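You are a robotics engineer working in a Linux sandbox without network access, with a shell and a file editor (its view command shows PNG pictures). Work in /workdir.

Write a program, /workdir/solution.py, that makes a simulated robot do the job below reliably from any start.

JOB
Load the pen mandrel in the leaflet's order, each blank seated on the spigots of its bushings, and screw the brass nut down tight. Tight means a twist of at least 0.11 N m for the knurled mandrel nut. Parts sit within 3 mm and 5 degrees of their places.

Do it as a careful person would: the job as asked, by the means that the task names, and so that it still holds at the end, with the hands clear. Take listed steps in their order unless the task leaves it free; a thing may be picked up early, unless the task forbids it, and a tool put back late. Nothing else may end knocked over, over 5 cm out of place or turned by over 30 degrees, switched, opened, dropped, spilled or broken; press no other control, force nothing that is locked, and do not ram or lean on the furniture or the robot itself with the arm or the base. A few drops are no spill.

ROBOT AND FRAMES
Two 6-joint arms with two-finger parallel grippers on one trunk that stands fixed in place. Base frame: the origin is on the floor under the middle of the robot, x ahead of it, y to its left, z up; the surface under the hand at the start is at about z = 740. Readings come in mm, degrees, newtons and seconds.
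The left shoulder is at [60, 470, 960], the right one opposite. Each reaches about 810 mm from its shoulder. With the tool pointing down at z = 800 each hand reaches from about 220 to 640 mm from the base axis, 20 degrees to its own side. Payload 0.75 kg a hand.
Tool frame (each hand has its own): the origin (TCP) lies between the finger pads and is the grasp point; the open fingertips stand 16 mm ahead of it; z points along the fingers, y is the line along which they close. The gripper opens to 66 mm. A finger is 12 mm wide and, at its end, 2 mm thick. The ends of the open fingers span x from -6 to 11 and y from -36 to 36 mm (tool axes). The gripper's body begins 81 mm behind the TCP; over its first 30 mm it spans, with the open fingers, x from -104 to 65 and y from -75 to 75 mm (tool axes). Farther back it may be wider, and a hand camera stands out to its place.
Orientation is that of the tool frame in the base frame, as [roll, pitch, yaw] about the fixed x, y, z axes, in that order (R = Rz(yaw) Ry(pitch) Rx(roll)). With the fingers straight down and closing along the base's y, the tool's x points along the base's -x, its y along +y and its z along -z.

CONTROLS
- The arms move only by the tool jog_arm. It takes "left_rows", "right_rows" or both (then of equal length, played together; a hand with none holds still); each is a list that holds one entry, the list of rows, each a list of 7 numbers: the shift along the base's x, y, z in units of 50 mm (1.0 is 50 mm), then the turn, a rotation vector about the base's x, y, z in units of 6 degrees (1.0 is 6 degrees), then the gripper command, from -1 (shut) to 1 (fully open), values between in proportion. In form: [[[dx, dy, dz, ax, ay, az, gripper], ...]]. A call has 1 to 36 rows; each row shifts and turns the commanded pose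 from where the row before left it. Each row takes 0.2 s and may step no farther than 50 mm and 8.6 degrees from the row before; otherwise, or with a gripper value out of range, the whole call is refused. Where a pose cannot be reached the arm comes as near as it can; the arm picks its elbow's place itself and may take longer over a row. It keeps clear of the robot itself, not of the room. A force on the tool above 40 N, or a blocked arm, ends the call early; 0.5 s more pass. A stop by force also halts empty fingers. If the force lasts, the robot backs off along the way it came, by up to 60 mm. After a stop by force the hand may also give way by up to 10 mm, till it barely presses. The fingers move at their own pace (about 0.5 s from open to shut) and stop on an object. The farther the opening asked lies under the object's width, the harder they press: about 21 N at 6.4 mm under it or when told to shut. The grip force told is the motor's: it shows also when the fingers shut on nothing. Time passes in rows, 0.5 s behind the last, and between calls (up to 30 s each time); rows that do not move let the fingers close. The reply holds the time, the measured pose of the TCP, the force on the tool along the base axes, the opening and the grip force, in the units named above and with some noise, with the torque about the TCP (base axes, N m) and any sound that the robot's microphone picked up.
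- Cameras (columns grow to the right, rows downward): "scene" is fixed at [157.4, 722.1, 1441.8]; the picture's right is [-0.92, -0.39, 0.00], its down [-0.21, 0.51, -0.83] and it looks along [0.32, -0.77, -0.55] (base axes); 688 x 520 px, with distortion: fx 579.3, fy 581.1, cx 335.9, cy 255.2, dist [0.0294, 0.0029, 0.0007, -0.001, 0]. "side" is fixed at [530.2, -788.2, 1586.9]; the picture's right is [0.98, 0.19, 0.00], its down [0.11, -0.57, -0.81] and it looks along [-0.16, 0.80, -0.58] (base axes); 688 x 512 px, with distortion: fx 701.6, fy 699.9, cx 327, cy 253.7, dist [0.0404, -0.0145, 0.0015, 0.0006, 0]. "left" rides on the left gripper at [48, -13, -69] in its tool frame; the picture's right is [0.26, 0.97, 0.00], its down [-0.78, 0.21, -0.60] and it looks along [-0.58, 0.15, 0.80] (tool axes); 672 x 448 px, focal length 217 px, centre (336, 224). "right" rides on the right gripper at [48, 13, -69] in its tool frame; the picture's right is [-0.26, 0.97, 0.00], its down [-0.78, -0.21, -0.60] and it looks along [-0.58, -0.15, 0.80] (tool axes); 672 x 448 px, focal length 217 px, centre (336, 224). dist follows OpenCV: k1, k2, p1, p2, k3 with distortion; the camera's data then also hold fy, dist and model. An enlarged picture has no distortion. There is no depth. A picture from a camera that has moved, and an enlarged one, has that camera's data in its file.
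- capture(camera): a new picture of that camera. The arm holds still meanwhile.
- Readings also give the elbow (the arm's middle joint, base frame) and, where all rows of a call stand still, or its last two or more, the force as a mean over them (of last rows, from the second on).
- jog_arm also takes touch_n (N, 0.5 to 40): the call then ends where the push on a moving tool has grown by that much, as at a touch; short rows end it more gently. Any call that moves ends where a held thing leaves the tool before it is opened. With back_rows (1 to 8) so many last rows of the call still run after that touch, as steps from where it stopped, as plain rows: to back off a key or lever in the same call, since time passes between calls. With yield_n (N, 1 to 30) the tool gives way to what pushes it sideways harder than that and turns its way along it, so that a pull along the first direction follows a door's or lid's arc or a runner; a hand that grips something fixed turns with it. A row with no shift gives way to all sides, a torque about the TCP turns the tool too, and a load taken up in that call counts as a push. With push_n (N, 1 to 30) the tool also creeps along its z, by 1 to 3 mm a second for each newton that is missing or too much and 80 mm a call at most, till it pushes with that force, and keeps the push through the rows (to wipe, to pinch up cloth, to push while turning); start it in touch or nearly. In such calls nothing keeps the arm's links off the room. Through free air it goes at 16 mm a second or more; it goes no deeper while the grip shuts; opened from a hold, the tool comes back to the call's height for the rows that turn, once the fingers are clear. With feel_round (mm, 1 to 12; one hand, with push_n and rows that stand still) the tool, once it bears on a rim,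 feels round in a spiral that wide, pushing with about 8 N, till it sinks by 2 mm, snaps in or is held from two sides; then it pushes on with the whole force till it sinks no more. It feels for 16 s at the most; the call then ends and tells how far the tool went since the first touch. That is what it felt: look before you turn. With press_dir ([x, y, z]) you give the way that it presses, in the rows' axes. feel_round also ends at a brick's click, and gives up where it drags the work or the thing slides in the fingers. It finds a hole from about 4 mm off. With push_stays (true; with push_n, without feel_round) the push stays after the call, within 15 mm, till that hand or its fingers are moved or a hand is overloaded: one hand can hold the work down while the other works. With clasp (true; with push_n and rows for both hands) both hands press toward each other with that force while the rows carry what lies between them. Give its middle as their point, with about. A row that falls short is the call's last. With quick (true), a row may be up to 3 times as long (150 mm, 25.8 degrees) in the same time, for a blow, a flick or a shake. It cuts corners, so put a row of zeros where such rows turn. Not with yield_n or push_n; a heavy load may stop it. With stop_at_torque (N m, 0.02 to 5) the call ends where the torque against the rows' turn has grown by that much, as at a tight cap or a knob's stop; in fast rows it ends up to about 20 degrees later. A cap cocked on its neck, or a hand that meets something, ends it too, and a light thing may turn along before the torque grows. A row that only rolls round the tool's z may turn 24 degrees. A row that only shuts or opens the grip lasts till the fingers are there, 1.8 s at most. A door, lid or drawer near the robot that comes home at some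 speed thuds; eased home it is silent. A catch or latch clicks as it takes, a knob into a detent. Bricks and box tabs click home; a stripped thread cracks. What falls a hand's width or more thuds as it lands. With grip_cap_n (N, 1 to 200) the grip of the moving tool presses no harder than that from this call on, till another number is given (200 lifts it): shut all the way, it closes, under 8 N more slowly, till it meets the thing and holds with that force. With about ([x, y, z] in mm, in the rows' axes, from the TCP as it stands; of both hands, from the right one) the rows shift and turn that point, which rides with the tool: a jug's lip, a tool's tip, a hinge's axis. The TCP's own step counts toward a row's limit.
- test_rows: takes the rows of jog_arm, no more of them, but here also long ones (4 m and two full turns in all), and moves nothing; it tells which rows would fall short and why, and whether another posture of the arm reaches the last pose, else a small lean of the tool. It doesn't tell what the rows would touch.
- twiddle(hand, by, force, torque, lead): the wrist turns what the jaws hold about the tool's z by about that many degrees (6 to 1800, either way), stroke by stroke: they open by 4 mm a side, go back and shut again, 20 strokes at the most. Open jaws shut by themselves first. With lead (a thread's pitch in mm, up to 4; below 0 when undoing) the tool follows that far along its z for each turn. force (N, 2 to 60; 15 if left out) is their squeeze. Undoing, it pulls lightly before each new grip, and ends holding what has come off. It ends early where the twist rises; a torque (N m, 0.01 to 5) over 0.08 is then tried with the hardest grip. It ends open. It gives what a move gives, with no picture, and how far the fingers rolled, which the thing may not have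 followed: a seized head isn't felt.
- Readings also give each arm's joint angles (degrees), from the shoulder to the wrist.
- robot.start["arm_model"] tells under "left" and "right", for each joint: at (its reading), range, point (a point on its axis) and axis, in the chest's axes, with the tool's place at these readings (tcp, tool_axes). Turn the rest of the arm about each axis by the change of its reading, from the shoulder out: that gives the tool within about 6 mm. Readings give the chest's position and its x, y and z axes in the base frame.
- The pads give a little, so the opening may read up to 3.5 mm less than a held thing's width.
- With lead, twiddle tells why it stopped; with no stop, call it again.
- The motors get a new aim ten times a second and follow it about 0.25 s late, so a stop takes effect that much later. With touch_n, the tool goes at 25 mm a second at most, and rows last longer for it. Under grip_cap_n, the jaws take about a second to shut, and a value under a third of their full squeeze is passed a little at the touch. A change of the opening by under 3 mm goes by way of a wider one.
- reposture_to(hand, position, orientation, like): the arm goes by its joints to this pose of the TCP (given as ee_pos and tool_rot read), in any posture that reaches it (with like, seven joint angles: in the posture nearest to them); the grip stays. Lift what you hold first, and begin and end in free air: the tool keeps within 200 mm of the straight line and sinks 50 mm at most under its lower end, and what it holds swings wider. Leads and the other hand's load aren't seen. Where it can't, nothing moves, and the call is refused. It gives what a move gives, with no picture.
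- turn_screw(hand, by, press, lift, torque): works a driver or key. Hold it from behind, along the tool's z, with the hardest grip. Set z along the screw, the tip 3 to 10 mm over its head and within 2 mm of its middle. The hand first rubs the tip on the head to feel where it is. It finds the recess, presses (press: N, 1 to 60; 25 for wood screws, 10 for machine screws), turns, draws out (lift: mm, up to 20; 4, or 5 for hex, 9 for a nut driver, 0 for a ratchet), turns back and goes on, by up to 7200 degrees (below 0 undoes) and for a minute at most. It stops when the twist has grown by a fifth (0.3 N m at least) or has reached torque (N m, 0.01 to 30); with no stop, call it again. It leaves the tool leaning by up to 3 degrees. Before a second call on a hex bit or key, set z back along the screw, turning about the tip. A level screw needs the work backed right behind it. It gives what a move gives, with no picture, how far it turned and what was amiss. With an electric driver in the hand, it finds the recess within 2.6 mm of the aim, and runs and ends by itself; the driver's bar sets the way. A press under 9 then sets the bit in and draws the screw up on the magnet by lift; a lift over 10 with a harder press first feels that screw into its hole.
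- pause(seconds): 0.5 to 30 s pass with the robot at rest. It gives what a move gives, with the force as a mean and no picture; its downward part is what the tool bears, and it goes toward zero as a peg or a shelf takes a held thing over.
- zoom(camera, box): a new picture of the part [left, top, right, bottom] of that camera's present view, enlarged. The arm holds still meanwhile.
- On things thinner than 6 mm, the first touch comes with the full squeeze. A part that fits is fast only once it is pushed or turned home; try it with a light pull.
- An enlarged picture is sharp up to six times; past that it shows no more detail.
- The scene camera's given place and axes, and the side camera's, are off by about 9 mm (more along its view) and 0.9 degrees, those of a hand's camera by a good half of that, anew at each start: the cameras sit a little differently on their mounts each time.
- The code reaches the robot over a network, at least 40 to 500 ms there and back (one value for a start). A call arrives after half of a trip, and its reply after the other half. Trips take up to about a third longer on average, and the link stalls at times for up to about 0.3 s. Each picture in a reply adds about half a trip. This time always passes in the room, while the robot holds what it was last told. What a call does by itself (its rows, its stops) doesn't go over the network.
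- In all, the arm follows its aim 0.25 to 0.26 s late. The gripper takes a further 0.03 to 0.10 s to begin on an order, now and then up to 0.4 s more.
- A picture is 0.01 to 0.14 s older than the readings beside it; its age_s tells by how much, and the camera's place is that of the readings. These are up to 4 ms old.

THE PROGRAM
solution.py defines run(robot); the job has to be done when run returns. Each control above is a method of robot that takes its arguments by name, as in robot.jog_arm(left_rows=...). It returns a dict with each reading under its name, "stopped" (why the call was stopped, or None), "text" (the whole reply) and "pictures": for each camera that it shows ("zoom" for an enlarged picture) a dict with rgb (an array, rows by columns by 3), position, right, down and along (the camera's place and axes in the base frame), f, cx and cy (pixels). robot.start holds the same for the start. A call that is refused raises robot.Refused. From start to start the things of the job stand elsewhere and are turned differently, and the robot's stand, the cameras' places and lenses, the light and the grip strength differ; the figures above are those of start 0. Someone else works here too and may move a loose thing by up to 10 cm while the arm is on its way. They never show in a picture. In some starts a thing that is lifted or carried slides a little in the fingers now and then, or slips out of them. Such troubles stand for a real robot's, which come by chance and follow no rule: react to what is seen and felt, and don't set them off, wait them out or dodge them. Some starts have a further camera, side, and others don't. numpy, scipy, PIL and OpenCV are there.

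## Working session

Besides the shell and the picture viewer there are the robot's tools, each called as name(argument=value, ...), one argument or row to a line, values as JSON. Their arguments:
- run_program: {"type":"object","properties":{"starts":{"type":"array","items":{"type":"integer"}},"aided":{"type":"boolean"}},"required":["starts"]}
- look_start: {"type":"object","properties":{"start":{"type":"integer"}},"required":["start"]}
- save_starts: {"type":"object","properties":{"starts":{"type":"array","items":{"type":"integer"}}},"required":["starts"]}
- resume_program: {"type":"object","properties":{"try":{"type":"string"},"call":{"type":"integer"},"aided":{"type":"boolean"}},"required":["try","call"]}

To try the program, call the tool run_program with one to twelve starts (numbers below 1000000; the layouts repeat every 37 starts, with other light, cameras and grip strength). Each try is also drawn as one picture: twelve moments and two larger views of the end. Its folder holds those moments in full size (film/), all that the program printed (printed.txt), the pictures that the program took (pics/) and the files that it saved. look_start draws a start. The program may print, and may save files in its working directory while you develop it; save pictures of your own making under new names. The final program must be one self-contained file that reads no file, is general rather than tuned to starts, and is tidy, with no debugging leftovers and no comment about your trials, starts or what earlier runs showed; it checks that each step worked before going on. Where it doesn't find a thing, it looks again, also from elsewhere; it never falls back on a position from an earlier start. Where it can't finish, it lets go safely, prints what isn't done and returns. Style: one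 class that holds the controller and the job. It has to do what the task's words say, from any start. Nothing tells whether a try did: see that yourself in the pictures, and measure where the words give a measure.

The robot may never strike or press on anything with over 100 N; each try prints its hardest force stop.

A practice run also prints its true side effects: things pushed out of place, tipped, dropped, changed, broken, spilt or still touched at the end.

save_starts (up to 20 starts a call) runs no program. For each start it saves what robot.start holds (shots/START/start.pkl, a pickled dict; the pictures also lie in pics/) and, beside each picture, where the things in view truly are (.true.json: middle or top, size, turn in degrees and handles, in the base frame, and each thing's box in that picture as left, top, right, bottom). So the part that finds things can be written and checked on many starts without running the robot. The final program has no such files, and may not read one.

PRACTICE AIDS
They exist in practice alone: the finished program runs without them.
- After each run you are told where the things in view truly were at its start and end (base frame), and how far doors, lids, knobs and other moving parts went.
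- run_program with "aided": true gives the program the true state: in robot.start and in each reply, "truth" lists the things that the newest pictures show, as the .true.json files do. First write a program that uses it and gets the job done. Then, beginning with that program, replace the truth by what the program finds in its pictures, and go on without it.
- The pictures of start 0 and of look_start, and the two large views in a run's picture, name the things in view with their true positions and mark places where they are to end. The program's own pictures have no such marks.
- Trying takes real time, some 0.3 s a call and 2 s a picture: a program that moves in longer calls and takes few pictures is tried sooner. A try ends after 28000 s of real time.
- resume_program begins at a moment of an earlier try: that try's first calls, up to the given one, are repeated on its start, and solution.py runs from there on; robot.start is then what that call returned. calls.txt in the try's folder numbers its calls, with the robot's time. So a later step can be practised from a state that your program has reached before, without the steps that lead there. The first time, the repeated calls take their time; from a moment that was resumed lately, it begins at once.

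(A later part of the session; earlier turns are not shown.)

```bash
cd /workdir; cat src/20_move.py src/30_calib.py
```

```text
    # ---------------------------------------------------------------- moving

    def call(self, name, **arguments):
        reply = getattr(self.robot, name)(**arguments)
        if "left_ee_pos" in reply:
            self.reading = reply
        return reply

    def rows_between(self, hand, start, goal, pace):
        """Rows that take the joints evenly from one set of true angles to another."""
        count = 1
        while True:
            poses = [self.forward(hand, q - self.errors[hand][:6]) for q in np.linspace(start, goal, count + 1)]
            rows = np.array([[*((p1 - p0) / 50), *(turn_of(r1 @ r0.T) / 6)]
                             for (p0, r0), (p1, r1) in zip(poses, poses[1:])])
            excess = max(norm(rows[:, :3]).max() / 0.8, norm(rows[:, 3:]).max() / 1.35,
                         np.abs(goal - start).max() / count / 9) / pace
            if excess <= 1:
                return rows.tolist()
            count = int(count * excess) + 1

    def play(self, hand, path, pace=1.0, rest=0, **options):
        """Commands a path of true joint angles; a move that ends early is a trouble."""
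        rows = []
        for goal in path:
            rows += self.rows_between(hand, self.aim[hand], goal, pace)
            self.aim[hand] = goal
        rows += [[0.0] * 6] * rest
        grip = float(np.clip(2 * self.opening[hand] / FULL_OPEN - 1, -1, 1))
        for first in range(0, len(rows), 36):
            reply = self.call("jog_arm", **{hand + "_rows": [[row + [grip] for row in rows[first:first + 36]]]},
                              **options)
            if reply["stopped"] or "out of reach" in reply["text"]:
                self.aim[hand] = self.joints(hand)
                raise RuntimeError(f"the {hand} arm stopped: {reply['stopped'] or 'out of reach'}")

    def set_opening(self, hand, width, **options):
        self.opening[hand] = min(width, FULL_OPEN)
        self.play(hand, [], rest=1, **options)
        return self.reading[hand + "_width"]

    def take_up_slack(self, hand):
        """In free air each joint rests within its friction band of the command: keeps the known command there."""
        joints = self.joints(hand)
        self.aim[hand] = joints + np.clip(self.aim[hand] - joints, -FRICTION, FRICTION)

    def shift(self, hand, offset, **options):
        """Moves the command along a straight line."""
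        place, axes = self.forward(hand, self.aim[hand])
        shares = np.linspace(0, 1, int(norm(offset) / 15) + 2)[1:]
        path = [self.inverse(hand, place + share * offset, axes, JOINT_RANGE + [-4, 4]) for share in shares]
        if any(joints is None for joints in path):
            raise RuntimeError(f"the {hand} arm cannot go straight on from here")
        self.play(hand, path, **options)

    def nudge(self, hand, point, target, axes, care=1.0):
        """One short step of a point of the tool to a target, made against the joints' friction.

        A big joint jumps when it breaks loose, so the more care is asked, the more the wrist does in its stead.
        """
        joints, creep = self.joints(hand), self.creep[hand]
        weights = np.array([2.0, 2.0, 1.0, 1.0, 1.0, 0.5])
        slopes = self.jacobian(hand, joints, point) * weights[:, None]
        miss = np.r_[target - self.where(hand, point), turn_of(axes @ self.pose(hand)[1].T)] * weights
        options = []
        for used in product((False, True), repeat=3):
            columns = slopes * np.r_[used, 1, 1, 1]
            step = np.linalg.solve(columns.T @ columns + 0.3 * np.eye(6), columns.T @ miss)
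            jumps = np.where(step * creep.moved > 0.02, 0.08, 0.22)[:3] * used * norm(slopes.T)[:3]
            options.append((np.sum((miss - slopes @ step) ** 2) + care * np.sum(jumps ** 2), step))
        step = min(options, key=lambda option: option[0])[1]
        way = np.sign(step) * (np.abs(step) > 0.07)
        creep.extra *= way == creep.way
        resting = np.clip(self.aim[hand] - joints, -0.4 * FRICTION, 0.4 * FRICTION)
        self.play(hand, [joints + np.where(way == 0, resting, step + way * (FRICTION + creep.extra))])
        after = self.joints(hand)
        creep.moved, creep.way = after - joints, way
        going = creep.moved * way > np.maximum(0.1, 0.5 * np.abs(step))
        self.aim[hand] = self.aim[hand] + going * 0.6 * (after + way * FRICTION - self.aim[hand])
        creep.extra = ~going * np.minimum(creep.extra + 0.3 * FRICTION, 0.9 * FRICTION)

    def glide(self, hand, point, target, axes, step=3.0, within=0.7):
        """Takes a point of the tool up or down to a target in short steps. Returns how far short it was stopped."""
        way, stalled = np.sign(target[2] - self.where(hand, point)[2]), 0
        for _ in range(int(abs(target[2] - self.where(hand, point)[2]) / step) + 9):
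            place = self.where(hand, point)
            miss = target - place
            if way * miss[2] < max(within, 1) and norm(miss[:2]) < within or stalled > 3:
                break
            aside = miss[:2] * min(1, 6 / norm(miss[:2]))
            rise = np.clip(miss[2] if abs(miss[2]) < 2 else 0.7 * miss[2], -step, step)
            self.nudge(hand, point, place + np.r_[aside, rise], axes, 1.0 if abs(miss[2]) < 2.5 * step else 0.1)
            stalled = (stalled + 1) * (way * miss[2] > 1.5 and way * (self.where(hand, point) - place)[2] < 0.4)
        return way * (target[2] - self.where(hand, point)[2])

    # ---------------------------------------------------------------- cameras

    def view_of(self, hand, picture):
        """A hand camera's picture with its true place and axes."""
        left, _, right = np.linalg.svd(np.stack([picture["right"], picture["down"], picture["along"]], 1))
        view = Record(hand=hand, rgb=np.asarray(picture["rgb"]), f=picture["f"], joints=self.read_joints(hand),
                      centre=np.array([picture["cx"], picture["cy"]]) - 0.5, read_pose=self.read_pose(hand),
                      read=(np.array(picture["position"], float), left @ right), width=self.reading[hand + "_width"])
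        return self.place_view(view)

    def place_view(self, view):
        errors = self.errors[view.hand]
        view.place, view.axes = self.camera_pose(view, errors)
        view.pose = self.corrected(view.hand, view.joints, *view.read_pose, errors[:6])
        return view

    def camera_pose(self, view, errors):
        place, axes = view.read
        tool = view.read_pose[1]
        return self.corrected(view.hand, view.joints, place + tool @ errors[6:9],
                              turn(tool @ errors[9:]) @ axes, errors[:6])

    def capture(self, hand):
        return self.view_of(hand, self.call("capture", camera=hand)["pictures"][hand])

    def camera_at(self, hand, place, axes, width=FULL_OPEN):
        """The hand's camera with the tool at this true pose, without a picture."""
        mount, errors = self.mounts[hand], self.errors[hand]
        return Record(place=place + axes @ (mount.place + errors[6:9]), axes=axes @ turn(errors[9:]) @ mount.axes,
                      f=mount.f, centre=mount.centre, rgb=mount.rgb, pose=(place, axes), width=width)

    def zoom(self, hand, point, span):
        """An enlarged picture that shows about this many millimetres around a point."""
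        camera = self.camera_at(hand, *self.pose(hand))
        size = 2 * camera.centre + 1
        spread = self.project(camera, point + span / 2 * np.r_[np.eye(3), -np.eye(3)])
        half = size / 2 * np.clip(np.max(np.ptp(spread, axis=0) / size), 1 / 6, 0.9)
        middle = np.clip(self.project(camera, point) + 0.5, half, size - half)
        box = [float(edge) for edge in np.r_[middle - half, middle + half]]
        return self.view_of(hand, self.call("zoom", camera=hand, box=box)["pictures"]["zoom"])

    @staticmethod
    def project(view, points):
        local = (points - view.place) @ view.axes
        return view.centre + view.f * local[..., :2] / np.maximum(local[..., 2:], 1.0)

    @staticmethod
    def rays(view, pixels):
        flat = (np.asarray(pixels, float) - view.centre) / view.f
        return unit(np.concatenate([flat, np.ones_like(flat[..., :1])], -1)) @ view.axes.T

    # ---------------------------------------------------------------- self-calibration

    def match_features(self, views):
        """Pairs of rays (in camera axes) that show the same feature in two views."""
        sift, features, pairs = cv2.SIFT_create(700, contrastThreshold=0.012, enable_precise_upscale=True), [], []
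        for view in views:
            grey = cv2.cvtColor(view.rgb, cv2.COLOR_RGB2GRAY)
            grey = np.clip(grey * (200 / np.percentile(grey, 97)), 0, 255).astype(np.uint8)
            away_from_fingers = cv2.erode((cv2.blur(grey, (5, 5)) > 45).astype(np.uint8), np.ones((5, 5)))
            points, codes = sift.detectAndCompute(grey, away_from_fingers)
            features.append((self.rays(view, [point.pt for point in points]), unit(np.sqrt(codes))))
        for i, first in enumerate(views):
            for j, second in enumerate(views[:i]):
                (a, codes_a), (b, codes_b) = features[i], features[j]
                likeness = codes_a @ codes_b.T
                likeness[np.abs(unit(np.cross(second.place - first.place, a)) @ b.T) > 0.16] = 0
                best = likeness.argmax(1)
                top = -np.partition(-likeness, 1, axis=1)[:, :2]
                good = (1 - top[:, 0] < 0.55 * (1 - top[:, 1])) & (likeness.argmax(0)[best] == np.arange(len(a)))
                a, b = a[good] @ first.axes, b[best[good]] @ second.axes
                if len(a) < 15 or norm(second.place - first.place) < 30:
                    continue
                _, fits = cv2.findEssentialMat(a[:, :2] / a[:, 2:], b[:, :2] / b[:, 2:], np.eye(3),
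                                               cv2.RANSAC, 0.99, 0.004)
                if fits is not None and fits.sum() >= 12:
                    fits = fits[:, 0] > 0
                    pairs.append(np.c_[np.tile([i, j], (fits.sum(), 1)), a[fits], b[fits]][:60])
        return np.concatenate(pairs)

    def calibrate(self, views):
        """Finds the joints' offsets and the cameras' mounts that make the rays to shared features meet."""
        pairs = self.match_features(views)
        i, j = pairs[:, :2].astype(int).T
        spread = np.tile([0.5, 0.4, 0.5, 1.5, 1.5, 2.0, 6, 6, 8, 0.6, 0.6, 0.6], 2)

        def misses(errors):
            poses = [self.camera_pose(v, errors[:12] if v.hand == "left" else errors[12:]) for v in views]
            places, axes = (np.array(column) for column in zip(*poses))
            a, b = np.einsum("nij,nj->ni", axes[i], pairs[:, 2:5]), np.einsum("nij,nj->ni", axes[j], pairs[:, 5:])
            base = unit(places[j] - places[i])
            return (np.cross(a, b) * base).sum(1) / np.hypot(norm(np.cross(a, base)), norm(np.cross(b, base)))

        errors = np.zeros(24)
        for scale in (0.03, 0.015, 0.008, 0.004, 0.002, 0.0015, 0.0015):
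            miss = misses(errors)
            slopes = np.stack([misses(errors + step) - miss for step in np.eye(24) * 0.01], 1) / 0.01
            weighted = slopes.T / (scale ** 2 + miss ** 2) / 20
            errors -= np.linalg.solve(weighted @ slopes + np.diag(spread ** -2), weighted @ miss + errors / spread ** 2)
        for hand, found in zip(HANDS, errors.reshape(2, 12)):
            self.aim[hand] = self.aim[hand] + found[:6] - self.errors[hand][:6]
            self.errors[hand] = found
        for view in views:
            self.place_view(view)
        return np.degrees(np.median(np.abs(misses(errors))))
```

```bash
cd /workdir; cat src/40_fit.py src/50_map.py src/60_room.py
```

```text
    # ---------------------------------------------------------------- fitting outlines

    @staticmethod
    def behind_fingers(view, points, margin=0.7):
        """Which of these points the hand's own fingers hide from its camera."""
        place, axes = view.pose
        hidden = np.zeros(points.shape[:-1], bool)
        for side in (-1, 1):
            far, near = ((((p - place) @ axes) * [1, side, 1] - Y * view.width / 2) @ FINGER[:, :3].T
                         - FINGER[:, 3] - margin for p in (points, view.place))
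            crossing = far / (far - near + 1e-9)
            enters = np.where(far > 0, np.where(near > 0, 9, crossing), 0).max(-1)
            hidden |= enters < np.where((far <= 0) & (near > 0), crossing, 1).min(-1)
        return hidden

    @staticmethod
    def inside(shape, points):
        radial, heights = norm(points[..., :2]), points[..., 2]
        reach = np.abs(points[..., :2]).max(-1) if shape.square else radial
        outer = np.minimum(*(np.interp(heights + d, *shape.profile.T[::-1], 0, 0) for d in (-0.1, 0.1)))
        bore = shape.bore + np.clip(np.abs(heights) - shape.high + 0.5, 0, 0.5) if shape.bore else -1
        return (reach < outer - 0.1) & (radial > bore + 0.05)

    def outline(self, shape, place, axes, view):
        """The edges of a solid that a view shows: points in the room, their pixels and the edges' normals there."""
        eye = (view.place - place) @ axes
        points, tangents = [shape.points], [shape.tangents]
        for (radius, low, high), side in product(shape.walls, (-1, 1)):
            heights = np.linspace(low, high, min(int(high - low) * 2 + 3, 60))[1:-1, None]
            spoke = level(heading_of(eye) + side * np.degrees(np.arccos(min(radius / norm(eye[:2]), 1))))
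            points.append(radius * spoke + heights * Z)
            tangents.append(np.tile(Z, (len(heights), 1)))
        points, tangents = np.vstack(points), np.vstack(tangents)
        sight = points[:, None] + unit(eye - points)[:, None] * np.geomspace(0.4, 40, 14)[:, None]
        world = place + points @ axes.T
        pixels = self.project(view, world)
        seen = ~self.inside(shape, sight).any(1) & ~self.behind_fingers(view, world) & self.framed(view, pixels)
        along = unit(self.project(view, world[seen] + 0.1 * tangents[seen] @ axes.T) - pixels[seen])
        return world[seen], pixels[seen], along[:, ::-1] * [-1, 1]

    @staticmethod
    def framed(view, pixels, margin=2):
        return ((pixels > margin) & (pixels < np.array(view.rgb.shape[1::-1]) - margin)).all(-1)

    @staticmethod
    def edges(view):
        """Strength and doubled direction of the edges in a picture, evened out against their surroundings."""
        if not hasattr(view, "edges"):
            image = cv2.GaussianBlur(np.log(view.rgb.astype(np.float32) + 15), (0, 0), 1.0)
            gx, gy = cv2.Sobel(image, -1, 1, 0), cv2.Sobel(image, -1, 0, 1)
            xx, yy, xy = (gx * gx).sum(2), (gy * gy).sum(2), (gx * gy).sum(2)
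            scale = 0.5 * (xx + yy) + cv2.GaussianBlur(xx + yy, (0, 0), 2.5) + 8 * np.median(xx + yy) + 1e-6
            view.edges = np.dstack([xx - yy, 2 * xy]) / scale[..., None]
            view.soft_edges = cv2.GaussianBlur(view.edges, (0, 0), 2)
        return view.edges

    @staticmethod
    def sample(image, pixels):
        return cv2.remap(image, pixels.astype(np.float32), None, cv2.INTER_LINEAR)

    def response(self, edges, pixels, normals):
        """How well the edges at these pixels (rows of them, one column for each normal) agree with the normals."""
        doubled = np.c_[normals[:, 0] ** 2 - normals[:, 1] ** 2, 2 * normals[:, 0] * normals[:, 1]]
        return (self.sample(edges, pixels) * doubled).sum(2)

    def spot(self, shape, place, axes, view, reach):
        """Searches this far round a place for where the outline agrees best with a view: (score, place)."""
        self.edges(view)
        distance, best = norm(place - view.place), (0.0, place)
        step = 4 * distance ** 2 / view.f / max(shape.radius, shape.high)
        span = int(reach * view.f / distance / 3) + 1
        shifts = np.mgrid[-span:span + 1, -span:span + 1].reshape(2, -1).T * 3
        for depth in np.arange(-int(reach / step), int(reach / step) + 1) * step:
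            start = place + depth * unit(place - view.place)
            _, pixels, normals = self.outline(shape, start, axes, view)
            if len(pixels) > 20:
                scores = self.response(view.soft_edges, pixels[::2] + shifts[:, None], normals[::2]).mean(1)
                if scores.max() > best[0]:
                    ray = self.rays(view, self.project(view, start) + shifts[scores.argmax()])
                    best = scores.max(), view.place + (distance + depth) * ray
        return best

    def fit(self, shape, places, axes, views, tilt=0.01, shift=8.0, prior=None):
        """Draws a solid's outline from where each view shows it onto the nearest edges.

        It may turn, and shift from the prior place, by about so much; its size and each view's aim may be a little off.
        """
        across = [UPRIGHT * 1.01 - np.outer(*[unit(p - view.place)] * 2) for p, view in zip(places, views)]
        place = np.linalg.solve(sum(across), sum(a @ p for a, p in zip(across, places)))
        aims = [self.project(view, p) - self.project(view, place) for p, view in zip(places, views)]
        moved = np.r_[np.zeros(3) if prior is None else place - prior, np.zeros(4), np.ravel(aims)]
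        give = np.repeat([0.003 * view.f if len(views) > 1 else 0.01 for view in views], 2)
        stiffness = np.diag(np.r_[np.broadcast_to(shift, 3), np.broadcast_to(tilt, 3), SIZE_GIVE, give] ** -2.0)
        for width in (5, 4, 3, 3, 2, 2, 1.5, 1.5, 1, 1, 1):
            normal, pull, scores = stiffness.copy(), -stiffness @ moved, np.zeros(len(views))
            offsets = np.linspace(-2.5, 2.5, 21) * width
            for i, view in enumerate(views):
                world, pixels, normals = self.outline(shape, place, axes, view)
                if len(pixels) < 20:
                    continue
                spokes, own = world - place, slice(7 + 2 * i, 9 + 2 * i)
                drawn = self.project(view, world + moved[6] * spokes) + moved[own]
                found = self.response(self.edges(view), drawn + offsets[:, None, None] * normals, normals)
                weights = np.maximum(found, 0) ** 4 * np.exp(-0.5 * (offsets[:, None] / width) ** 2)
                total = weights.sum(0) + 1e-9
                slopes = np.zeros((len(moved), len(pixels)))
                slopes[own] = normals.T
                for row, motion in enumerate([*UPRIGHT, *(np.cross(np.radians(a), spokes) for a in UPRIGHT), spokes]):
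                    slopes[row] = ((self.project(view, world + 0.01 * motion) - pixels) * normals).sum(1) / 0.01
                weighted = slopes * total / (total + 0.1) / (2 * width) ** 2
                normal += weighted @ slopes.T
                pull += weighted @ (offsets @ weights / total)
                scores[i] = found[10].mean()
            step = 1.3 * np.linalg.solve(normal, pull)
            moved, place, axes = moved + step, place + step[:3], turn(step[3:6]) @ axes
        return Record(shape=shape, place=place, axes=axes, score=scores.mean(), size=moved[6])

    def find(self, shape, place, postures, views, reach, keep=1, **options):
        """Spots a solid near a place in each of these postures, fits the likeliest and returns the best."""
        tries = [([self.spot(shape, place, axes, view, reach) for view in views], axes) for axes in postures]
        tries.sort(key=lambda spots: -sum(score for score, _ in spots[0]))
        fits = [self.fit(shape, [p for _, p in spots], axes, views, **options) for spots, axes in tries[:keep]]
        return max(fits, key=lambda found: found.score)

    # ---------------------------------------------------------------- mapping the table

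    @staticmethod
    def ground(cells, height=TABLE):
        """The points over these cells of the map."""
        cells = np.asarray(cells, float)
        return np.concatenate([MAP_CORNER + CELL * cells, np.broadcast_to(height, cells.shape[:-1])[..., None]], -1)

    def colours(self, view):
        """Layers of a wide picture: what is in sight at all, and which colour it has compared with the bare table."""
        logs = np.log(cv2.GaussianBlur(view.rgb.astype(np.float32), (0, 0), 0.6) + 8)
        tones = np.dstack([logs.mean(2), logs[..., 0] - logs[..., 1], logs[..., 1] - logs[..., 2]])
        rays = self.rays(view, np.stack(np.meshgrid(*(np.arange(1.5, n, 4) for n in logs.shape[1::-1])), -1))
        clear = (rays[..., 2] < -0.35) & ~self.behind_fingers(view, view.place + 200 * rays, 4)
        floor = view.place + rays * ((TABLE - view.place[2]) / np.minimum(rays[..., 2:], -0.1))
        samples = tones[1::4, 1::4][clear & (np.abs(floor[..., :2] - [430, 50]) < [130, 350]).all(-1)]
        bare = samples[norm((samples - np.median(samples, 0))[:, 1:]) < 0.12]
        bright, red, yellow = np.moveaxis(tones - np.median(bare, 0), 2, 0)
        warm = red + yellow
        seen = clear.repeat(4, 0).repeat(4, 1)
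        layers = dict(seen=seen, bare=(warm < 0.07) & (red < 0.1) & (bright > -0.45),
                      plate=np.clip(-warm / 0.1, 0, 1) * (bright < -0.1), purple=(red > 0.3) & (yellow < 0.1),
                      wood=(np.abs(red - 0.42) < 0.2) & (np.abs(yellow - 0.53) < 0.2),
                      yellow=(yellow > 0.6) & (yellow > 1.8 * red),
                      grey=((warm > 0.08) | (bright < -0.7)) & (red < 0.28) & (yellow < 0.33))
        return {name: (layer * seen).astype(np.float32) for name, layer in layers.items()}

    def votes(self, views, name, height):
        """For each cell at this height, the share of the views that see it in this colour."""
        total = np.zeros((*MAP_CELLS, 2), np.float32)
        for view in views:
            lens = np.array([[view.f, 0, view.centre[0]], [0, view.f, view.centre[1]], [0, 0, 1]])
            plane = np.c_[CELL * Y, CELL * X, np.r_[MAP_CORNER, height] - view.place]
            total += cv2.warpPerspective(cv2.merge([view.layers[name], view.layers["seen"]]),
                                         lens @ view.axes.T @ plane, MAP_CELLS[::-1],
                                         flags=cv2.INTER_LINEAR | cv2.WARP_INVERSE_MAP)
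        return total[..., 0] / np.maximum(total[..., 1], 2.5), total[..., 1]

    def rectangles(self, votes, size, count):
        """The best rectangles of this size in a map of votes."""
        along = np.mgrid[-56:57, -56:57].transpose(1, 2, 0) * CELL
        best, headings = np.full(MAP_CELLS, -1.0), np.zeros(MAP_CELLS)
        for heading in range(-90, 90, 2):
            out = (np.abs(along @ turn(Z * heading)[:2, :2]) - np.divide(size[:2], 2)).max(-1)
            inner, outer = np.clip(0.5 - out / CELL, 0, 1), (out > 0) & (out < 8)
            score = cv2.filter2D(votes, -1, inner / inner.sum() - 0.6 * outer / outer.sum())
            headings[score > best] = heading
            best = np.maximum(best, score)
        found = []
        for _ in range(count):
            cell = np.unravel_index(best.argmax(), MAP_CELLS)
            found.append(Record(place=self.ground(cell), axes=turn(Z * headings[cell]), size=size, score=best[cell]))
            offsets = (self.ground(np.stack(np.indices(MAP_CELLS), -1)) - found[-1].place) @ found[-1].axes
            best[(np.abs(offsets[..., :2]) < np.multiply(size[:2], 0.9)).all(-1)] = -1
        return found

    def blobs(self, views):
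        """Small things of the parts' colours, the clearest first."""
        found = []
        heights = TABLE + np.arange(6, 50, 4)
        for colour in ("purple", "yellow", "grey"):
            votes = np.array([self.votes(views, colour, height)[0] for height in heights])
            size = 1.8 if colour == "grey" else 3.0
            contrast = ndimage.gaussian_filter(votes, (0.5, size, size)) - 0.8 * ndimage.gaussian_filter(
                votes, (0.5, 3.5 * size, 3.5 * size))
            peaks = (contrast == ndimage.maximum_filter(contrast, (23, 13, 13))) & (contrast > 0.3)
            for layer, *cell in np.argwhere(peaks):
                found.append(Record(colour=colour, place=self.ground(cell, heights[layer]),
                                    strength=contrast[layer, cell[0], cell[1]]))
        return sorted(found, key=lambda blob: -blob.strength)

    def heights(self, views):
        """A map of how high things may stand: space is free where a camera saw the bare table through it."""
        bare, _ = self.votes(views, "bare", TABLE)
        standing = np.maximum.accumulate(cv2.blur(bare, (5, 5)) > 0.6, axis=0)
        heights = np.zeros(MAP_CELLS, np.float32)
        for height in np.r_[6:60:6, 60:120:10, 120:280:20]:
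            bare, seen = self.votes(views, "bare", TABLE + height)
            standing &= (bare < 0.1) & (seen > 1.5)
            heights[standing] = height + 6
        heights = cv2.morphologyEx(heights, cv2.MORPH_OPEN, np.ones((3, 3)))
        for row in range(1, len(heights)):
            heights[row] = np.minimum(heights[row], np.maximum(heights[row - 1], 40) + 2.5 * CELL)
        return heights

    # ---------------------------------------------------------------- keeping clear

    @staticmethod
    def skin(part):
        return part.place + part.shape.points[::4] @ part.axes.T

    @staticmethod
    def slab(thing):
        """Points on a rectangular thing, a little under its top."""
        grid = np.meshgrid(*(np.linspace(-n / 2, n / 2, n // 5 + 1) for n in thing.size[:2]), [thing.size[2] - 4])
        return thing.place + np.stack(grid, -1).reshape(-1, 3) @ thing.axes.T

    @staticmethod
    def post(foot, top, radius):
        ring = radius * np.array([level(heading) for heading in range(0, 360, 60)])
        return (np.linspace(foot, top, int(norm(top - foot) / 4) + 2)[:, None] + ring).reshape(-1, 3)

    def obstacles(self, around=None, without=None, rod=True):
        """Points on all that stands on the table."""
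        clouds = [self.clutter, *(self.skin(part) for part in self.loose + self.loaded if part is not without)]
        for board in self.boards:
            feet = [board.place + along * board.axes[:, 0] for along in PEGS]
            clouds += [self.slab(board), *(self.post(foot + BOARD[2] * Z, foot + PEG_TOP * Z, 3.5) for foot in feet
                                           if without is None or norm((without.place - foot)[:2]) > 9)]
        if self.mandrel:
            collar = self.mandrel.collar
            clouds += [self.slab(self.mandrel), collar + ROD_FOOT.points[::3]]
            clouds += [self.post(collar, self.mandrel.tip, ROD_RADIUS)] * rod
        cloud = np.vstack(clouds)
        return cloud if around is None else cloud[norm(cloud[:, :2] - around[:2]) < 260]

    def clearance(self, hand, joints, width, cloud, load=None):
        """The least gap between these points or the table and the arm, its fingers and what they hold."""
        place, axes = self.forward(hand, joints)
        local = (cloud - place) @ axes
        corners = place + CORNERS @ axes.T
        gaps = [40.0, corners[:, 2].min() - TABLE - 5, norm(np.maximum(corners - STAND, 0)[:, ::2]).min()]
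        near = local[norm(local + 60 * Z) < 170]
        if len(near):
            folded = np.c_[near[:, 0], np.abs(near[:, 1]) - width / 2, near[:, 2]]
            gaps.append((folded @ FINGER[:, :3].T - FINGER[:, 3]).max(1).min())
            gaps += [norm(near - np.clip(near, *box)).min() - 3 for box in BODY]
            if load:
                inside = (near - load.place) @ load.axes
                gaps.append(norm(inside - Z * np.clip(inside[:, 2:], load.shape.low, load.shape.high)).min()
                            - 1.2 * load.shape.radius)
        tall = cloud[cloud[:, 2] > TABLE + 70]
        wrist = place - HAND * axes[:, 2]
        elbow = self.shoulder(hand) + turn(Z * joints[0]) @ turn(Y * joints[1]) @ UPPER
        for end in (wrist + 50 * axes[:, 2], elbow) if len(tall) else ():
            shares = np.clip((tall - wrist) @ (end - wrist) / norm(end - wrist) ** 2, 0, 1)
            gaps.append(norm(tall - wrist - shares[:, None] * (end - wrist)).min() - 50)
        return min(gaps)

    def raised(self, hand, joints, height, inward):
        """The joints with the hand lifted to a height and drawn toward the shoulder, as far as that needs."""
        place, axes = self.forward(hand, joints)
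        toward = unit((self.shoulder(hand) - place) * [1, 1, 0])
        place[2] = max(place[2], height)
        for way in range(inward, 200, 20):
            found = self.inverse(hand, place + way * toward, axes, JOINT_RANGE + np.outer([0, 0, 0, 1, 1, 1], [-20, 20]))
            if found is not None:
                return np.clip(found, *JOINT_RANGE.T)
        return joints

    def travel(self, hand, goal):
        """Takes the arm to these joint angles by the first way that keeps well clear of everything."""
        if self.mandrel and SIDE[hand] * self.pose(OTHER[hand])[0][1] > 60 - PARK[1] and not self.held[OTHER[hand]]:
            self.park(OTHER[hand])
        self.follow(hand, goal)

    def follow(self, hand, goal):
        start, cloud, width = self.joints(hand), self.obstacles(), self.reading[hand + "_width"]
        ends = [(self.forward(hand, q)[0], self.clearance(hand, q, width, cloud, self.held[hand])) for q in (start, goal)]
        detours = [(0, 0), (880, 0), (1030, 0), (880, 60), (1050, 60), (1090, 120)]
        best = None
        for up, down in sorted(product(range(len(detours)), repeat=2), key=sum):
            path = [start, self.raised(hand, start, *detours[up]), self.raised(hand, goal, *detours[down]), goal]
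            spare = 0.0
            for joints in np.vstack([np.linspace(a, b, int(np.abs((b - a) / [2, 2, 2, 5, 5, 8]).max()) + 1,
                                                 endpoint=False) for a, b in zip(path, path[1:])]):
                place = self.forward(hand, joints)[0]
                wanted = min(22, *(gap - 2 + 0.15 * norm(place - end) for end, gap in ends))
                floor = min(TABLE + 90, *(end[2] - 5 for end, _ in ends))
                spare = min(spare, place[2] - floor, self.clearance(hand, joints, width, cloud, self.held[hand]) - wanted)
                if best and spare <= best[0]:
                    break
            if best is None or spare > best[0]:
                best = spare, path
            if spare == 0:
                break
        if best[0] < -12:
            raise RuntimeError(f"no clear way for the {hand} arm")
        self.play(hand, [joints for joints in best[1][1:3] for _ in range(2)] + [goal], rest=2)
        self.take_up_slack(hand)

    def station(self, hand, pose):
        """The joint angles of a survey or parking pose, mirrored for the right hand."""
        x, y, z, heading, lean = pose
        return self.inverse(hand, np.array([x, y * SIDE[hand], z], float), attitude(heading * SIDE[hand], lean))

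    def park(self, hand):
        self.follow(hand, self.station(hand, PARK))
```

```bash
cd /workdir; cat src/70_stock.py src/75_plan.py src/80_handle.py
```

```text
    # ---------------------------------------------------------------- taking stock

    def survey(self):
        """Looks over the whole table with both hands, and finds the mandrel, the loose parts and all else."""
        views = []
        for hand in HANDS:
            self.park(OTHER[hand])
            self.set_opening(hand, FULL_OPEN)
            for pose in SURVEY:
                self.travel(hand, self.station(hand, pose))
                views.append(self.capture(hand))
        if not self.mandrel and self.calibrate(views) > 0.15:
            raise RuntimeError("the pictures of the table do not agree")
        self.chart(views)
        self.take_stock(self.blobs(views))

    def chart(self, views):
        for view in views:
            view.layers = self.colours(view)
        self.relief = self.heights(views)
        self.boards = [board for board in self.rectangles(self.votes(views, "wood", TABLE + BOARD[2])[0], BOARD, 4)
                       if board.score > 0.66]
        if not self.mandrel:
            plate = self.rectangles(self.votes(views, "plate", TABLE + PLATE[2])[0], PLATE, 1)[0]
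            plate.collar = plate.place + COLLAR_TOP * Z
            plate.tip, plate.seen = plate.collar + ROD_LENGTH * Z, False
            self.mandrel = plate
        self.loose = []
        self.note_clutter()

    def note_clutter(self):
        """Turns the map of heights into points, but for the things whose shape is known."""
        ground, relief = self.ground(np.stack(np.indices(MAP_CELLS), -1)), self.relief.copy()
        for thing in [self.mandrel, *self.boards]:
            relief[(np.abs((ground - thing.place) @ thing.axes)[..., :2] < np.divide(thing.size[:2], 2) + 8).all(-1)] = 0
        for part in self.loose:
            for along in np.linspace(part.shape.low, part.shape.high, 4):
                relief[norm((ground - part.place - along * part.axes[:, 2])[..., :2]) < part.shape.radius + 10] = 0
        relief = cv2.morphologyEx(relief, cv2.MORPH_OPEN, np.ones((4, 4)))[::3, ::3]
        lower = cv2.erode(relief, np.ones((3, 3)))
        self.clutter = np.vstack([ground[::3, ::3][(relief > height - 4) & (lower <= height + 4)] + height * Z
                                  for height in range(8, 280, 8)])

    def sights(self, camera, places):
        """How good a camera's view of each of these places is; nought where something is in the way."""
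        rays = unit(camera.place - places)
        steps = places[:, None] + rays[:, None] * np.arange(30, 280, 6)[:, None]
        cells = np.clip((steps[..., :2] - MAP_CORNER) / CELL, 0, np.subtract(MAP_CELLS, 1)).astype(int)
        blocked = (steps[..., 2] < TABLE + cv2.dilate(self.relief, np.ones((5, 5)))[cells[..., 0], cells[..., 1]]).any(1)
        by_rod = (norm((steps - self.mandrel.tip)[..., :2]) < 14) & (steps[..., 2] < self.mandrel.tip[2] + 10)
        blocked |= by_rod.any(1) & (norm((places - self.mandrel.tip)[:, :2]) > 5)
        free = self.framed(camera, self.project(camera, places), 40) & ~self.behind_fingers(camera, places, 7)
        slant = np.exp(-((angle(rays, Z) - 30) / 25) ** 2)
        return free * np.where(blocked, 0.1, 1) * slant * (300 / norm(camera.place - places)) ** 2

    def inspect(self, places, spans):
        """Enlarged pictures of each place, from two of the survey's poses that lie well apart."""
        stations = [(hand, self.station(hand, pose)) for hand in HANDS[::-1] for pose in SURVEY]
        cameras = [self.camera_at(hand, *self.forward(hand, joints)) for hand, joints in stations]
        merit = np.array([self.sights(camera, places) for camera in cameras])
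        rays = np.array([camera.place - places for camera in cameras])
        first = merit.argmax(0)
        second = (merit * np.minimum(angle(rays, rays[first, range(len(places))]), 40) ** 2).argmax(0)
        views = [[] for _ in places]
        for number, (hand, joints) in enumerate(stations):
            wanted = np.flatnonzero((first == number) | (second == number))
            if len(wanted):
                self.travel(hand, joints)
            for i in wanted:
                views[i].append(self.zoom(hand, places[i], spans[i]))
        return views

    @staticmethod
    def postures(shape, tilts):
        """The ways in which a part can rest with its axis so far from the vertical."""
        return [turn(Z * heading) @ turn(Y * tilt) for tilt in tilts if shape.sided or tilt <= 90
                for heading in range(0, (90 if shape.square else 1) if tilt % 180 == 0 else
                                     180 if tilt == 90 and not shape.sided else 360, 15)]

    def support(self, place):
        """The height of the table, board or plate under a place."""
        return TABLE + max([thing.size[2] for thing in [self.mandrel, *self.boards] if (
            np.abs((place - thing.place) @ thing.axes)[:2] < np.divide(thing.size[:2], 2) + 2).all()], default=0)

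    def identify(self, blob, views):
        """The best fits of the kinds of part that have the blob's colour: standing or lying, else askew."""
        found = []
        for groups in ([(0,), (180,), (90,)], [(25, 45, 65, 115, 135, 155)]):
            for (kind, shape), tilts in product(SHAPES.items(), groups):
                if shape.colour != blob.colour or not self.postures(shape, tilts) or kind == "washer" and tilts[0] > 30:
                    continue
                part = self.find(shape, blob.place, self.postures(shape, tilts), views, max(0.7 * shape.high, 10),
                                 keep=2, tilt=8)
                part.kind, part.gap = kind, self.skin(part)[:, 2].min() - self.support(part.place)
                part.merit = part.score - 0.1 * min((part.gap / 6) ** 2, 1 if part.gap > 0 else 4)
                found.append(part)
            if max(part.score for part in found) > 0.52 or blob.strength < 0.55:
                break
        return found

    def take_stock(self, blobs):
        """Tells the parts among the blobs by enlarged pictures, and measures the mandrel."""
        mandrel = self.mandrel
        screws = mandrel.place + np.array(list(product((-25, 25), (-35, 35), [0]))) @ mandrel.axes.T
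        blobs = [blob for blob in blobs if norm((blob.place - mandrel.collar)[:2]) > 18
                 and norm((blob.place - screws)[:, :2]).min() > 5 and blob.place[0] < 690 and abs(blob.place[1]) < 440]
        missing = [kind for kind, _ in ORDER[len(self.loaded):]]
        for batch in (blobs[:len(missing) + 2], blobs[len(missing) + 2:len(missing) + 10]):
            if not missing or not batch:
                break
            views = self.inspect(np.array([blob.place for blob in batch] + [mandrel.collar] * (not mandrel.seen)),
                                 [50 if blob.colour == "grey" else 80 for blob in batch] + [60])
            if not mandrel.seen:
                foot = self.find(ROD_FOOT, mandrel.collar, [UPRIGHT], views[-1], 10)
                mandrel.collar, mandrel.tip, mandrel.seen = foot.place, foot.place + ROD_LENGTH * Z, True
            things = []
            for blob, pair in zip(batch, views):
                fits = sorted(self.identify(blob, pair), key=lambda part: -part.merit)
                if all(norm(fits[0].place - other.place) > 9 for other in self.loose + [thing[0] for thing in things]):
                    things.append(fits)
            table = [[next((part for part in fits if part.kind == kind and part.merit > 0.38), None)
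                      for kind in missing] for fits in things]
            merits = np.array([[part.merit if part else 0 for part in row] for row in table]).reshape(-1, len(missing))
            for row, column in zip(*optimize.linear_sum_assignment(merits, maximize=True)):
                if table[row][column]:
                    self.loose.append(self.upright(table[row][column]))
                    missing.remove(self.loose[-1].kind)
        self.note_clutter()

    # ---------------------------------------------------------------- planning

    def seat(self):
        """Where the middle of the next part belongs."""
        below = sum(np.ptp(shape.stack) for _, shape in ORDER[:len(self.loaded)])
        return self.on_rod(self.mandrel.tip[2] - ROD_LENGTH + below - ORDER[len(self.loaded)][1].stack[0])

    def on_rod(self, height):
        return np.r_[self.mandrel.tip[:2], height]

    @staticmethod
    def strain(joints):
        """How near these joint angles come to their limits, a stretched arm or a straight wrist."""
        room = np.minimum(joints - JOINT_RANGE[:, 0], JOINT_RANGE[:, 1] - joints)
        return np.sum(np.maximum(1 - room / [20, 10, 25, 60, 25, 50], 0) ** 2)

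    @staticmethod
    def upright(part):
        """The part with a tilt of a few degrees, which is the fit's own error, taken out."""
        axis = part.axes[:, 2]
        for rest in (Z, -Z, unit(axis * [1, 1, 0])):
            if angle(axis, rest) < 6 and rest.any():
                part.axes = swing(axis, rest) @ part.axes
        return part

    def grasp(self, part, heading, lean):
        """The tool's pose round a part, with heading and lean counted as if the part stood upright."""
        shape, axis = part.shape, part.axes[:, 2]
        frame = part.axes if shape.square else turn(Z * heading_of(axis) * (abs(axis[2]) < 0.999)) @ turn(
            Y * angle(axis, Z))
        axes = frame @ attitude(heading, lean)
        place = part.place + axis * max(np.mean(shape.grip), shape.grip[1] - 10) - axes @ PAD
        tips = place + np.array(list(product((-3, 7.5), (-shape.radius - 4, shape.radius + 4), [16]))) @ axes.T
        floor = self.skin(part)[:, 2].min() + (2 if shape.high > 5 else -3)
        return place + Z * max(floor - tips[:, 2].min(), 0), axes

    def grasps(self, part, shape):
        """The ways to take a part that is to stand in this shape, within reach of either hand."""
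        flips = [UPRIGHT, turn(X * 180)]
        if shape.sided:
            flips = flips[shape is not part.shape:][:1]
        for flip, heading, lean in product(flips, range(0, 360, 90 if shape.square else 15), LEANS):
            meant = Record(kind=part.kind, shape=shape, place=part.place, axes=part.axes @ flip)
            place, axes = self.grasp(meant, heading, lean)
            slant = angle(axes[:, 2], -Z)
            if slant > 41 or abs(axes[2, 1]) > 0.2:
                continue
            held = Record(kind=part.kind, shape=shape, place=(part.place - place) @ axes, axes=axes.T @ meant.axes)
            for hand in HANDS:
                path = [self.inverse(hand, place + Z * height, axes) for height in (0, APPROACH / 2, APPROACH)]
                if all(joints is not None for joints in path) and np.ptp(path, axis=0).max() < 60:
                    yield Record(hand=hand, heading=heading, lean=lean, part=meant, source=part, held=held, path=path,
                                 cost=max(map(self.strain, path)) + 0.02 * max(slant - 35, 0) + 0.7 * (lean < 0))

    def crowding(self, hand, path, width, cloud):
        """A cost for the least gap along a path: none from 10 mm on, endless when the hand would touch."""
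        gap = min(self.clearance(hand, joints, width, cloud) for joints in path)
        return np.inf if gap < 2 else 4 * max(1 - gap / 10, 0) ** 2

    def stances(self, hand, held, heights):
        """The ways to hold a part upright over the rod, with its middle at each of these heights."""
        base = swing(held.axes[:, 2], Z)
        base = turn(Z * (heading_of(self.mandrel.axes[:, 0]) - heading_of(base @ held.axes[:, 0]))) @ base
        for heading in range(0, 360, 10):
            axes = turn(Z * heading) @ base
            path = [self.inverse(hand, self.on_rod(height) - axes @ held.place, axes) for height in heights]
            if all(joints is not None for joints in path) and np.ptp(path, axis=0).max() < 90:
                yield Record(axes=axes, path=path, cost=max(map(self.strain, path)) + 0.05 * abs(path[0][3]) / 45
                             + 1.5 * (held.shape.square and heading % 90 > 0))

    def stance(self, hand, held):
        """The best way to put a held part on the rod, and how far down the hand can go with it; or None."""
        shape, seat = held.shape, self.seat()
        entry = self.mandrel.tip[2] - shape.low
        options = sorted(self.stances(hand, held, [entry + HOVER, entry, seat[2]]), key=lambda option: option.cost)[:4]
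        cloud = self.obstacles(seat)
        for option in options:
            option.depth = entry
            for height in [*np.arange(entry - 6, seat[2] + 2, -6), seat[2] + 2, seat[2]]:
                joints = self.inverse(hand, self.on_rod(height) - option.axes @ held.place, option.axes)
                if joints is None or min(self.clearance(hand, joints, 2 * shape.radius + more, cloud)
                                         for more in (0, 16)) < 3:
                    break
                option.depth = height
            fall = option.depth - seat[2]
            option.cost += fall / 60 + 6 * (shape.square and fall > 3) if option.depth < entry - 5 else np.inf
            if held.kind == "nut":
                option.cost += angle(option.axes[:, 2], -Z) / 6
        return min((option for option in options if option.cost < np.inf), key=lambda o: o.cost, default=None)

    def plan(self, parts, shape):
        """The best grasp of one of these parts with which the same hand can load it; or None."""
        best, stances = None, {}
        for part in parts:
            cloud = self.obstacles(part.place, without=part)
            for option in sorted(self.grasps(part, shape), key=lambda option: option.cost):
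                key = option.hand, option.lean
                if key not in stances:
                    stances[key] = self.stance(option.hand, option.held)
                option.cost += stances[key].cost if stances[key] else np.inf
                if option.cost < (best.cost if best else np.inf):
                    option.cost += self.crowding(option.hand, option.path, 2 * shape.radius + 16, cloud)
                if option.cost < (best.cost if best else np.inf):
                    best = option
        return best

    # ---------------------------------------------------------------- picking and loading

    def look_at(self, hand, part):
        return self.zoom(hand, part.place, 2.4 * max(part.shape.radius, part.shape.high) + 14)

    def refit(self, part, views, reach):
        """Updates a resting part's pose from close views."""
        found = self.find(part.shape, part.place, [part.axes], views, reach, tilt=3, shift=4, prior=part.place)
        if found.score < 0.35:
            self.loose = []
            raise RuntimeError(f"the {part.kind} is no longer where it was seen")
        part.place, part.axes = found.place, found.axes
        return self.upright(part)

    def pick(self, option):
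        """Takes a part with the planned grasp, closing in on it by sight."""
        hand, part = option.hand, option.part
        width = 2 * part.shape.radius
        self.opening[hand] = width + 16
        self.travel(hand, option.path[-1])
        views = []
        for height in (18, 0):
            views.append(self.look_at(hand, part))
            self.refit(part, views, 10)
            place, axes = self.grasp(part, option.heading, option.lean)
            if self.glide(hand, PAD, place + axes @ PAD + height * Z, axes, step=4 if height else 3) > 3:
                raise RuntimeError(f"the fingers met something on their way down to the {part.kind}")
        place, axes = self.pose(hand)
        held = Record(kind=part.kind, shape=part.shape, place=(part.place - place) @ axes, axes=axes.T @ part.axes)
        self.set_opening(hand, 0)
        self.held[hand] = held
        self.loose = [other for other in self.loose if other is not option.source]
        self.check_grip(hand)
        self.glide(hand, PAD, self.where(hand) + 24 * Z, axes, step=4, press=8)
        self.shift(hand, (APPROACH - 24) * Z)

    def check_grip(self, hand):
        held = self.held[hand]
        if not -4 < self.reading[hand + "_width"] - 2 * held.shape.radius < 2:
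            raise RuntimeError(f"the {held.kind} is not properly in the fingers")

    def look_in_hand(self, hand):
        """Measures how the held part sits in the fingers."""
        self.check_grip(hand)
        held, (place, axes) = self.held[hand], self.pose(hand)
        part = Record(shape=held.shape, place=place + axes @ held.place, axes=axes @ held.axes)
        view = self.look_at(hand, part)
        postures = [turn(axes[:, 1] * tilt) @ part.axes for tilt in (0, -10, 10)]
        found = self.find(held.shape, part.place, postures, [view], 6, tilt=4, shift=3, prior=part.place)
        if found.score < 0.3:
            raise RuntimeError(f"the {held.kind} cannot be made out in the fingers")
        held.place, held.axes = (found.place - place) @ axes, axes.T @ found.axes
        return found

    def line_up(self, hand):
        """Holds the part upright just over the rod's tip, and measures both from there."""
        held, mandrel = self.held[hand], self.mandrel
        for _ in range(3):
            stance = self.stance(hand, held)
            if not stance:
                raise RuntimeError(f"the {held.kind} cannot be put on the rod as it is held")
            self.travel(hand, stance.path[0])
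            if angle(self.look_in_hand(hand).axes[:, 2], Z) < 5:
                break
        views = [self.zoom(hand, mandrel.tip - 6 * Z, 30)]
        mandrel.tip = self.find(ROD_END, mandrel.tip, [UPRIGHT], views, 8, shift=2, prior=mandrel.tip).place
        ray = unit(views[0].place - mandrel.tip - HOVER * Z * 0.7)
        gap = np.clip(5 + (held.shape.radius + 3) * ray[2] / norm(ray[:2]), 7, HOVER - 12)
        self.glide(hand, self.mouth(held), mandrel.tip + gap * Z, self.plumb(hand), step=4)
        views.append(self.zoom(hand, mandrel.tip - 6 * Z, 30))
        tip = self.find(ROD_END, mandrel.tip, [UPRIGHT], views, 5, shift=3, prior=mandrel.tip)
        if tip.score < 0.25:
            raise RuntimeError("the rod's tip cannot be made out")
        mandrel.tip = tip.place
        self.look_in_hand(hand)
        return stance

    @staticmethod
    def mouth(held):
        """The lower mouth of a held part's bore, in the tool's frame."""
        return held.place + held.shape.low * held.axes[:, 2]

    def plumb(self, hand):
        """The tool's axes, turned just so far that the held part stands upright."""
        axes = self.pose(hand)[1]
        return swing(axes @ self.held[hand].axes[:, 2], Z) @ axes

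    def feel_down(self, hand, target, spread):
        """Lowers the held part's mouth to a target; where it lands on a rim, slides it round until it sinks in."""
        mouth, axes, landed = self.mouth(self.held[hand]), self.plumb(hand), 0
        for _ in range(70):
            short, pressed = self.where(hand, mouth)[2] - target[2], -self.pressing(hand, mouth)[2]
            if short < 1:
                return True
            landed += pressed > 1.5 or landed > 0
            turns = np.sqrt(max(landed - 2, 0) / 14)
            aside = spread * turns * level(360 * 1.6 * turns)
            self.nudge(hand, mouth, target + aside, axes, np.clip(3 - pressed, -1, 2))
        return False

    def thread_on(self, hand):
        """Slides the held part down the rod, lets go of it and checks that it sits in its place."""
        stance, held = self.line_up(hand), self.held[hand]
        shape, mouth, seat = held.shape, self.mouth(held), self.seat()
        if not self.feel_down(hand, self.mandrel.tip - 6 * Z, 1.5):
            raise RuntimeError(f"the {held.kind} does not go onto the rod")
        fall = max(stance.depth - seat[2], 0)
        end = seat + (shape.low + fall) * Z
        self.glide(hand, mouth, end + 10 * Z, self.plumb(hand), step=9, steer=0.5 if shape.square else 0.15, press=8)
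        self.feel_down(hand, end + 1.5 * Z, 1.5)
        self.set_opening(hand, 2 * shape.radius + 16)
        self.held[hand] = None
        part = Record(kind=held.kind, shape=shape, place=seat, axes=self.pose(hand)[1] @ held.axes)
        found = self.find(shape, seat, [part.axes], [self.look_at(hand, part)], 9, tilt=3, shift=(1, 1, 8), prior=seat)
        self.glide(hand, PAD, self.on_rod(self.mandrel.tip[2] + 25), self.pose(hand)[1], step=14, steer=0.4, press=10)
        self.take_up_slack(hand)
        if found.score < 0.3 or found.place[2] > seat[2] + 3:
            raise RuntimeError(f"the {held.kind} is not in its seat")
        self.loaded.append(part)
```

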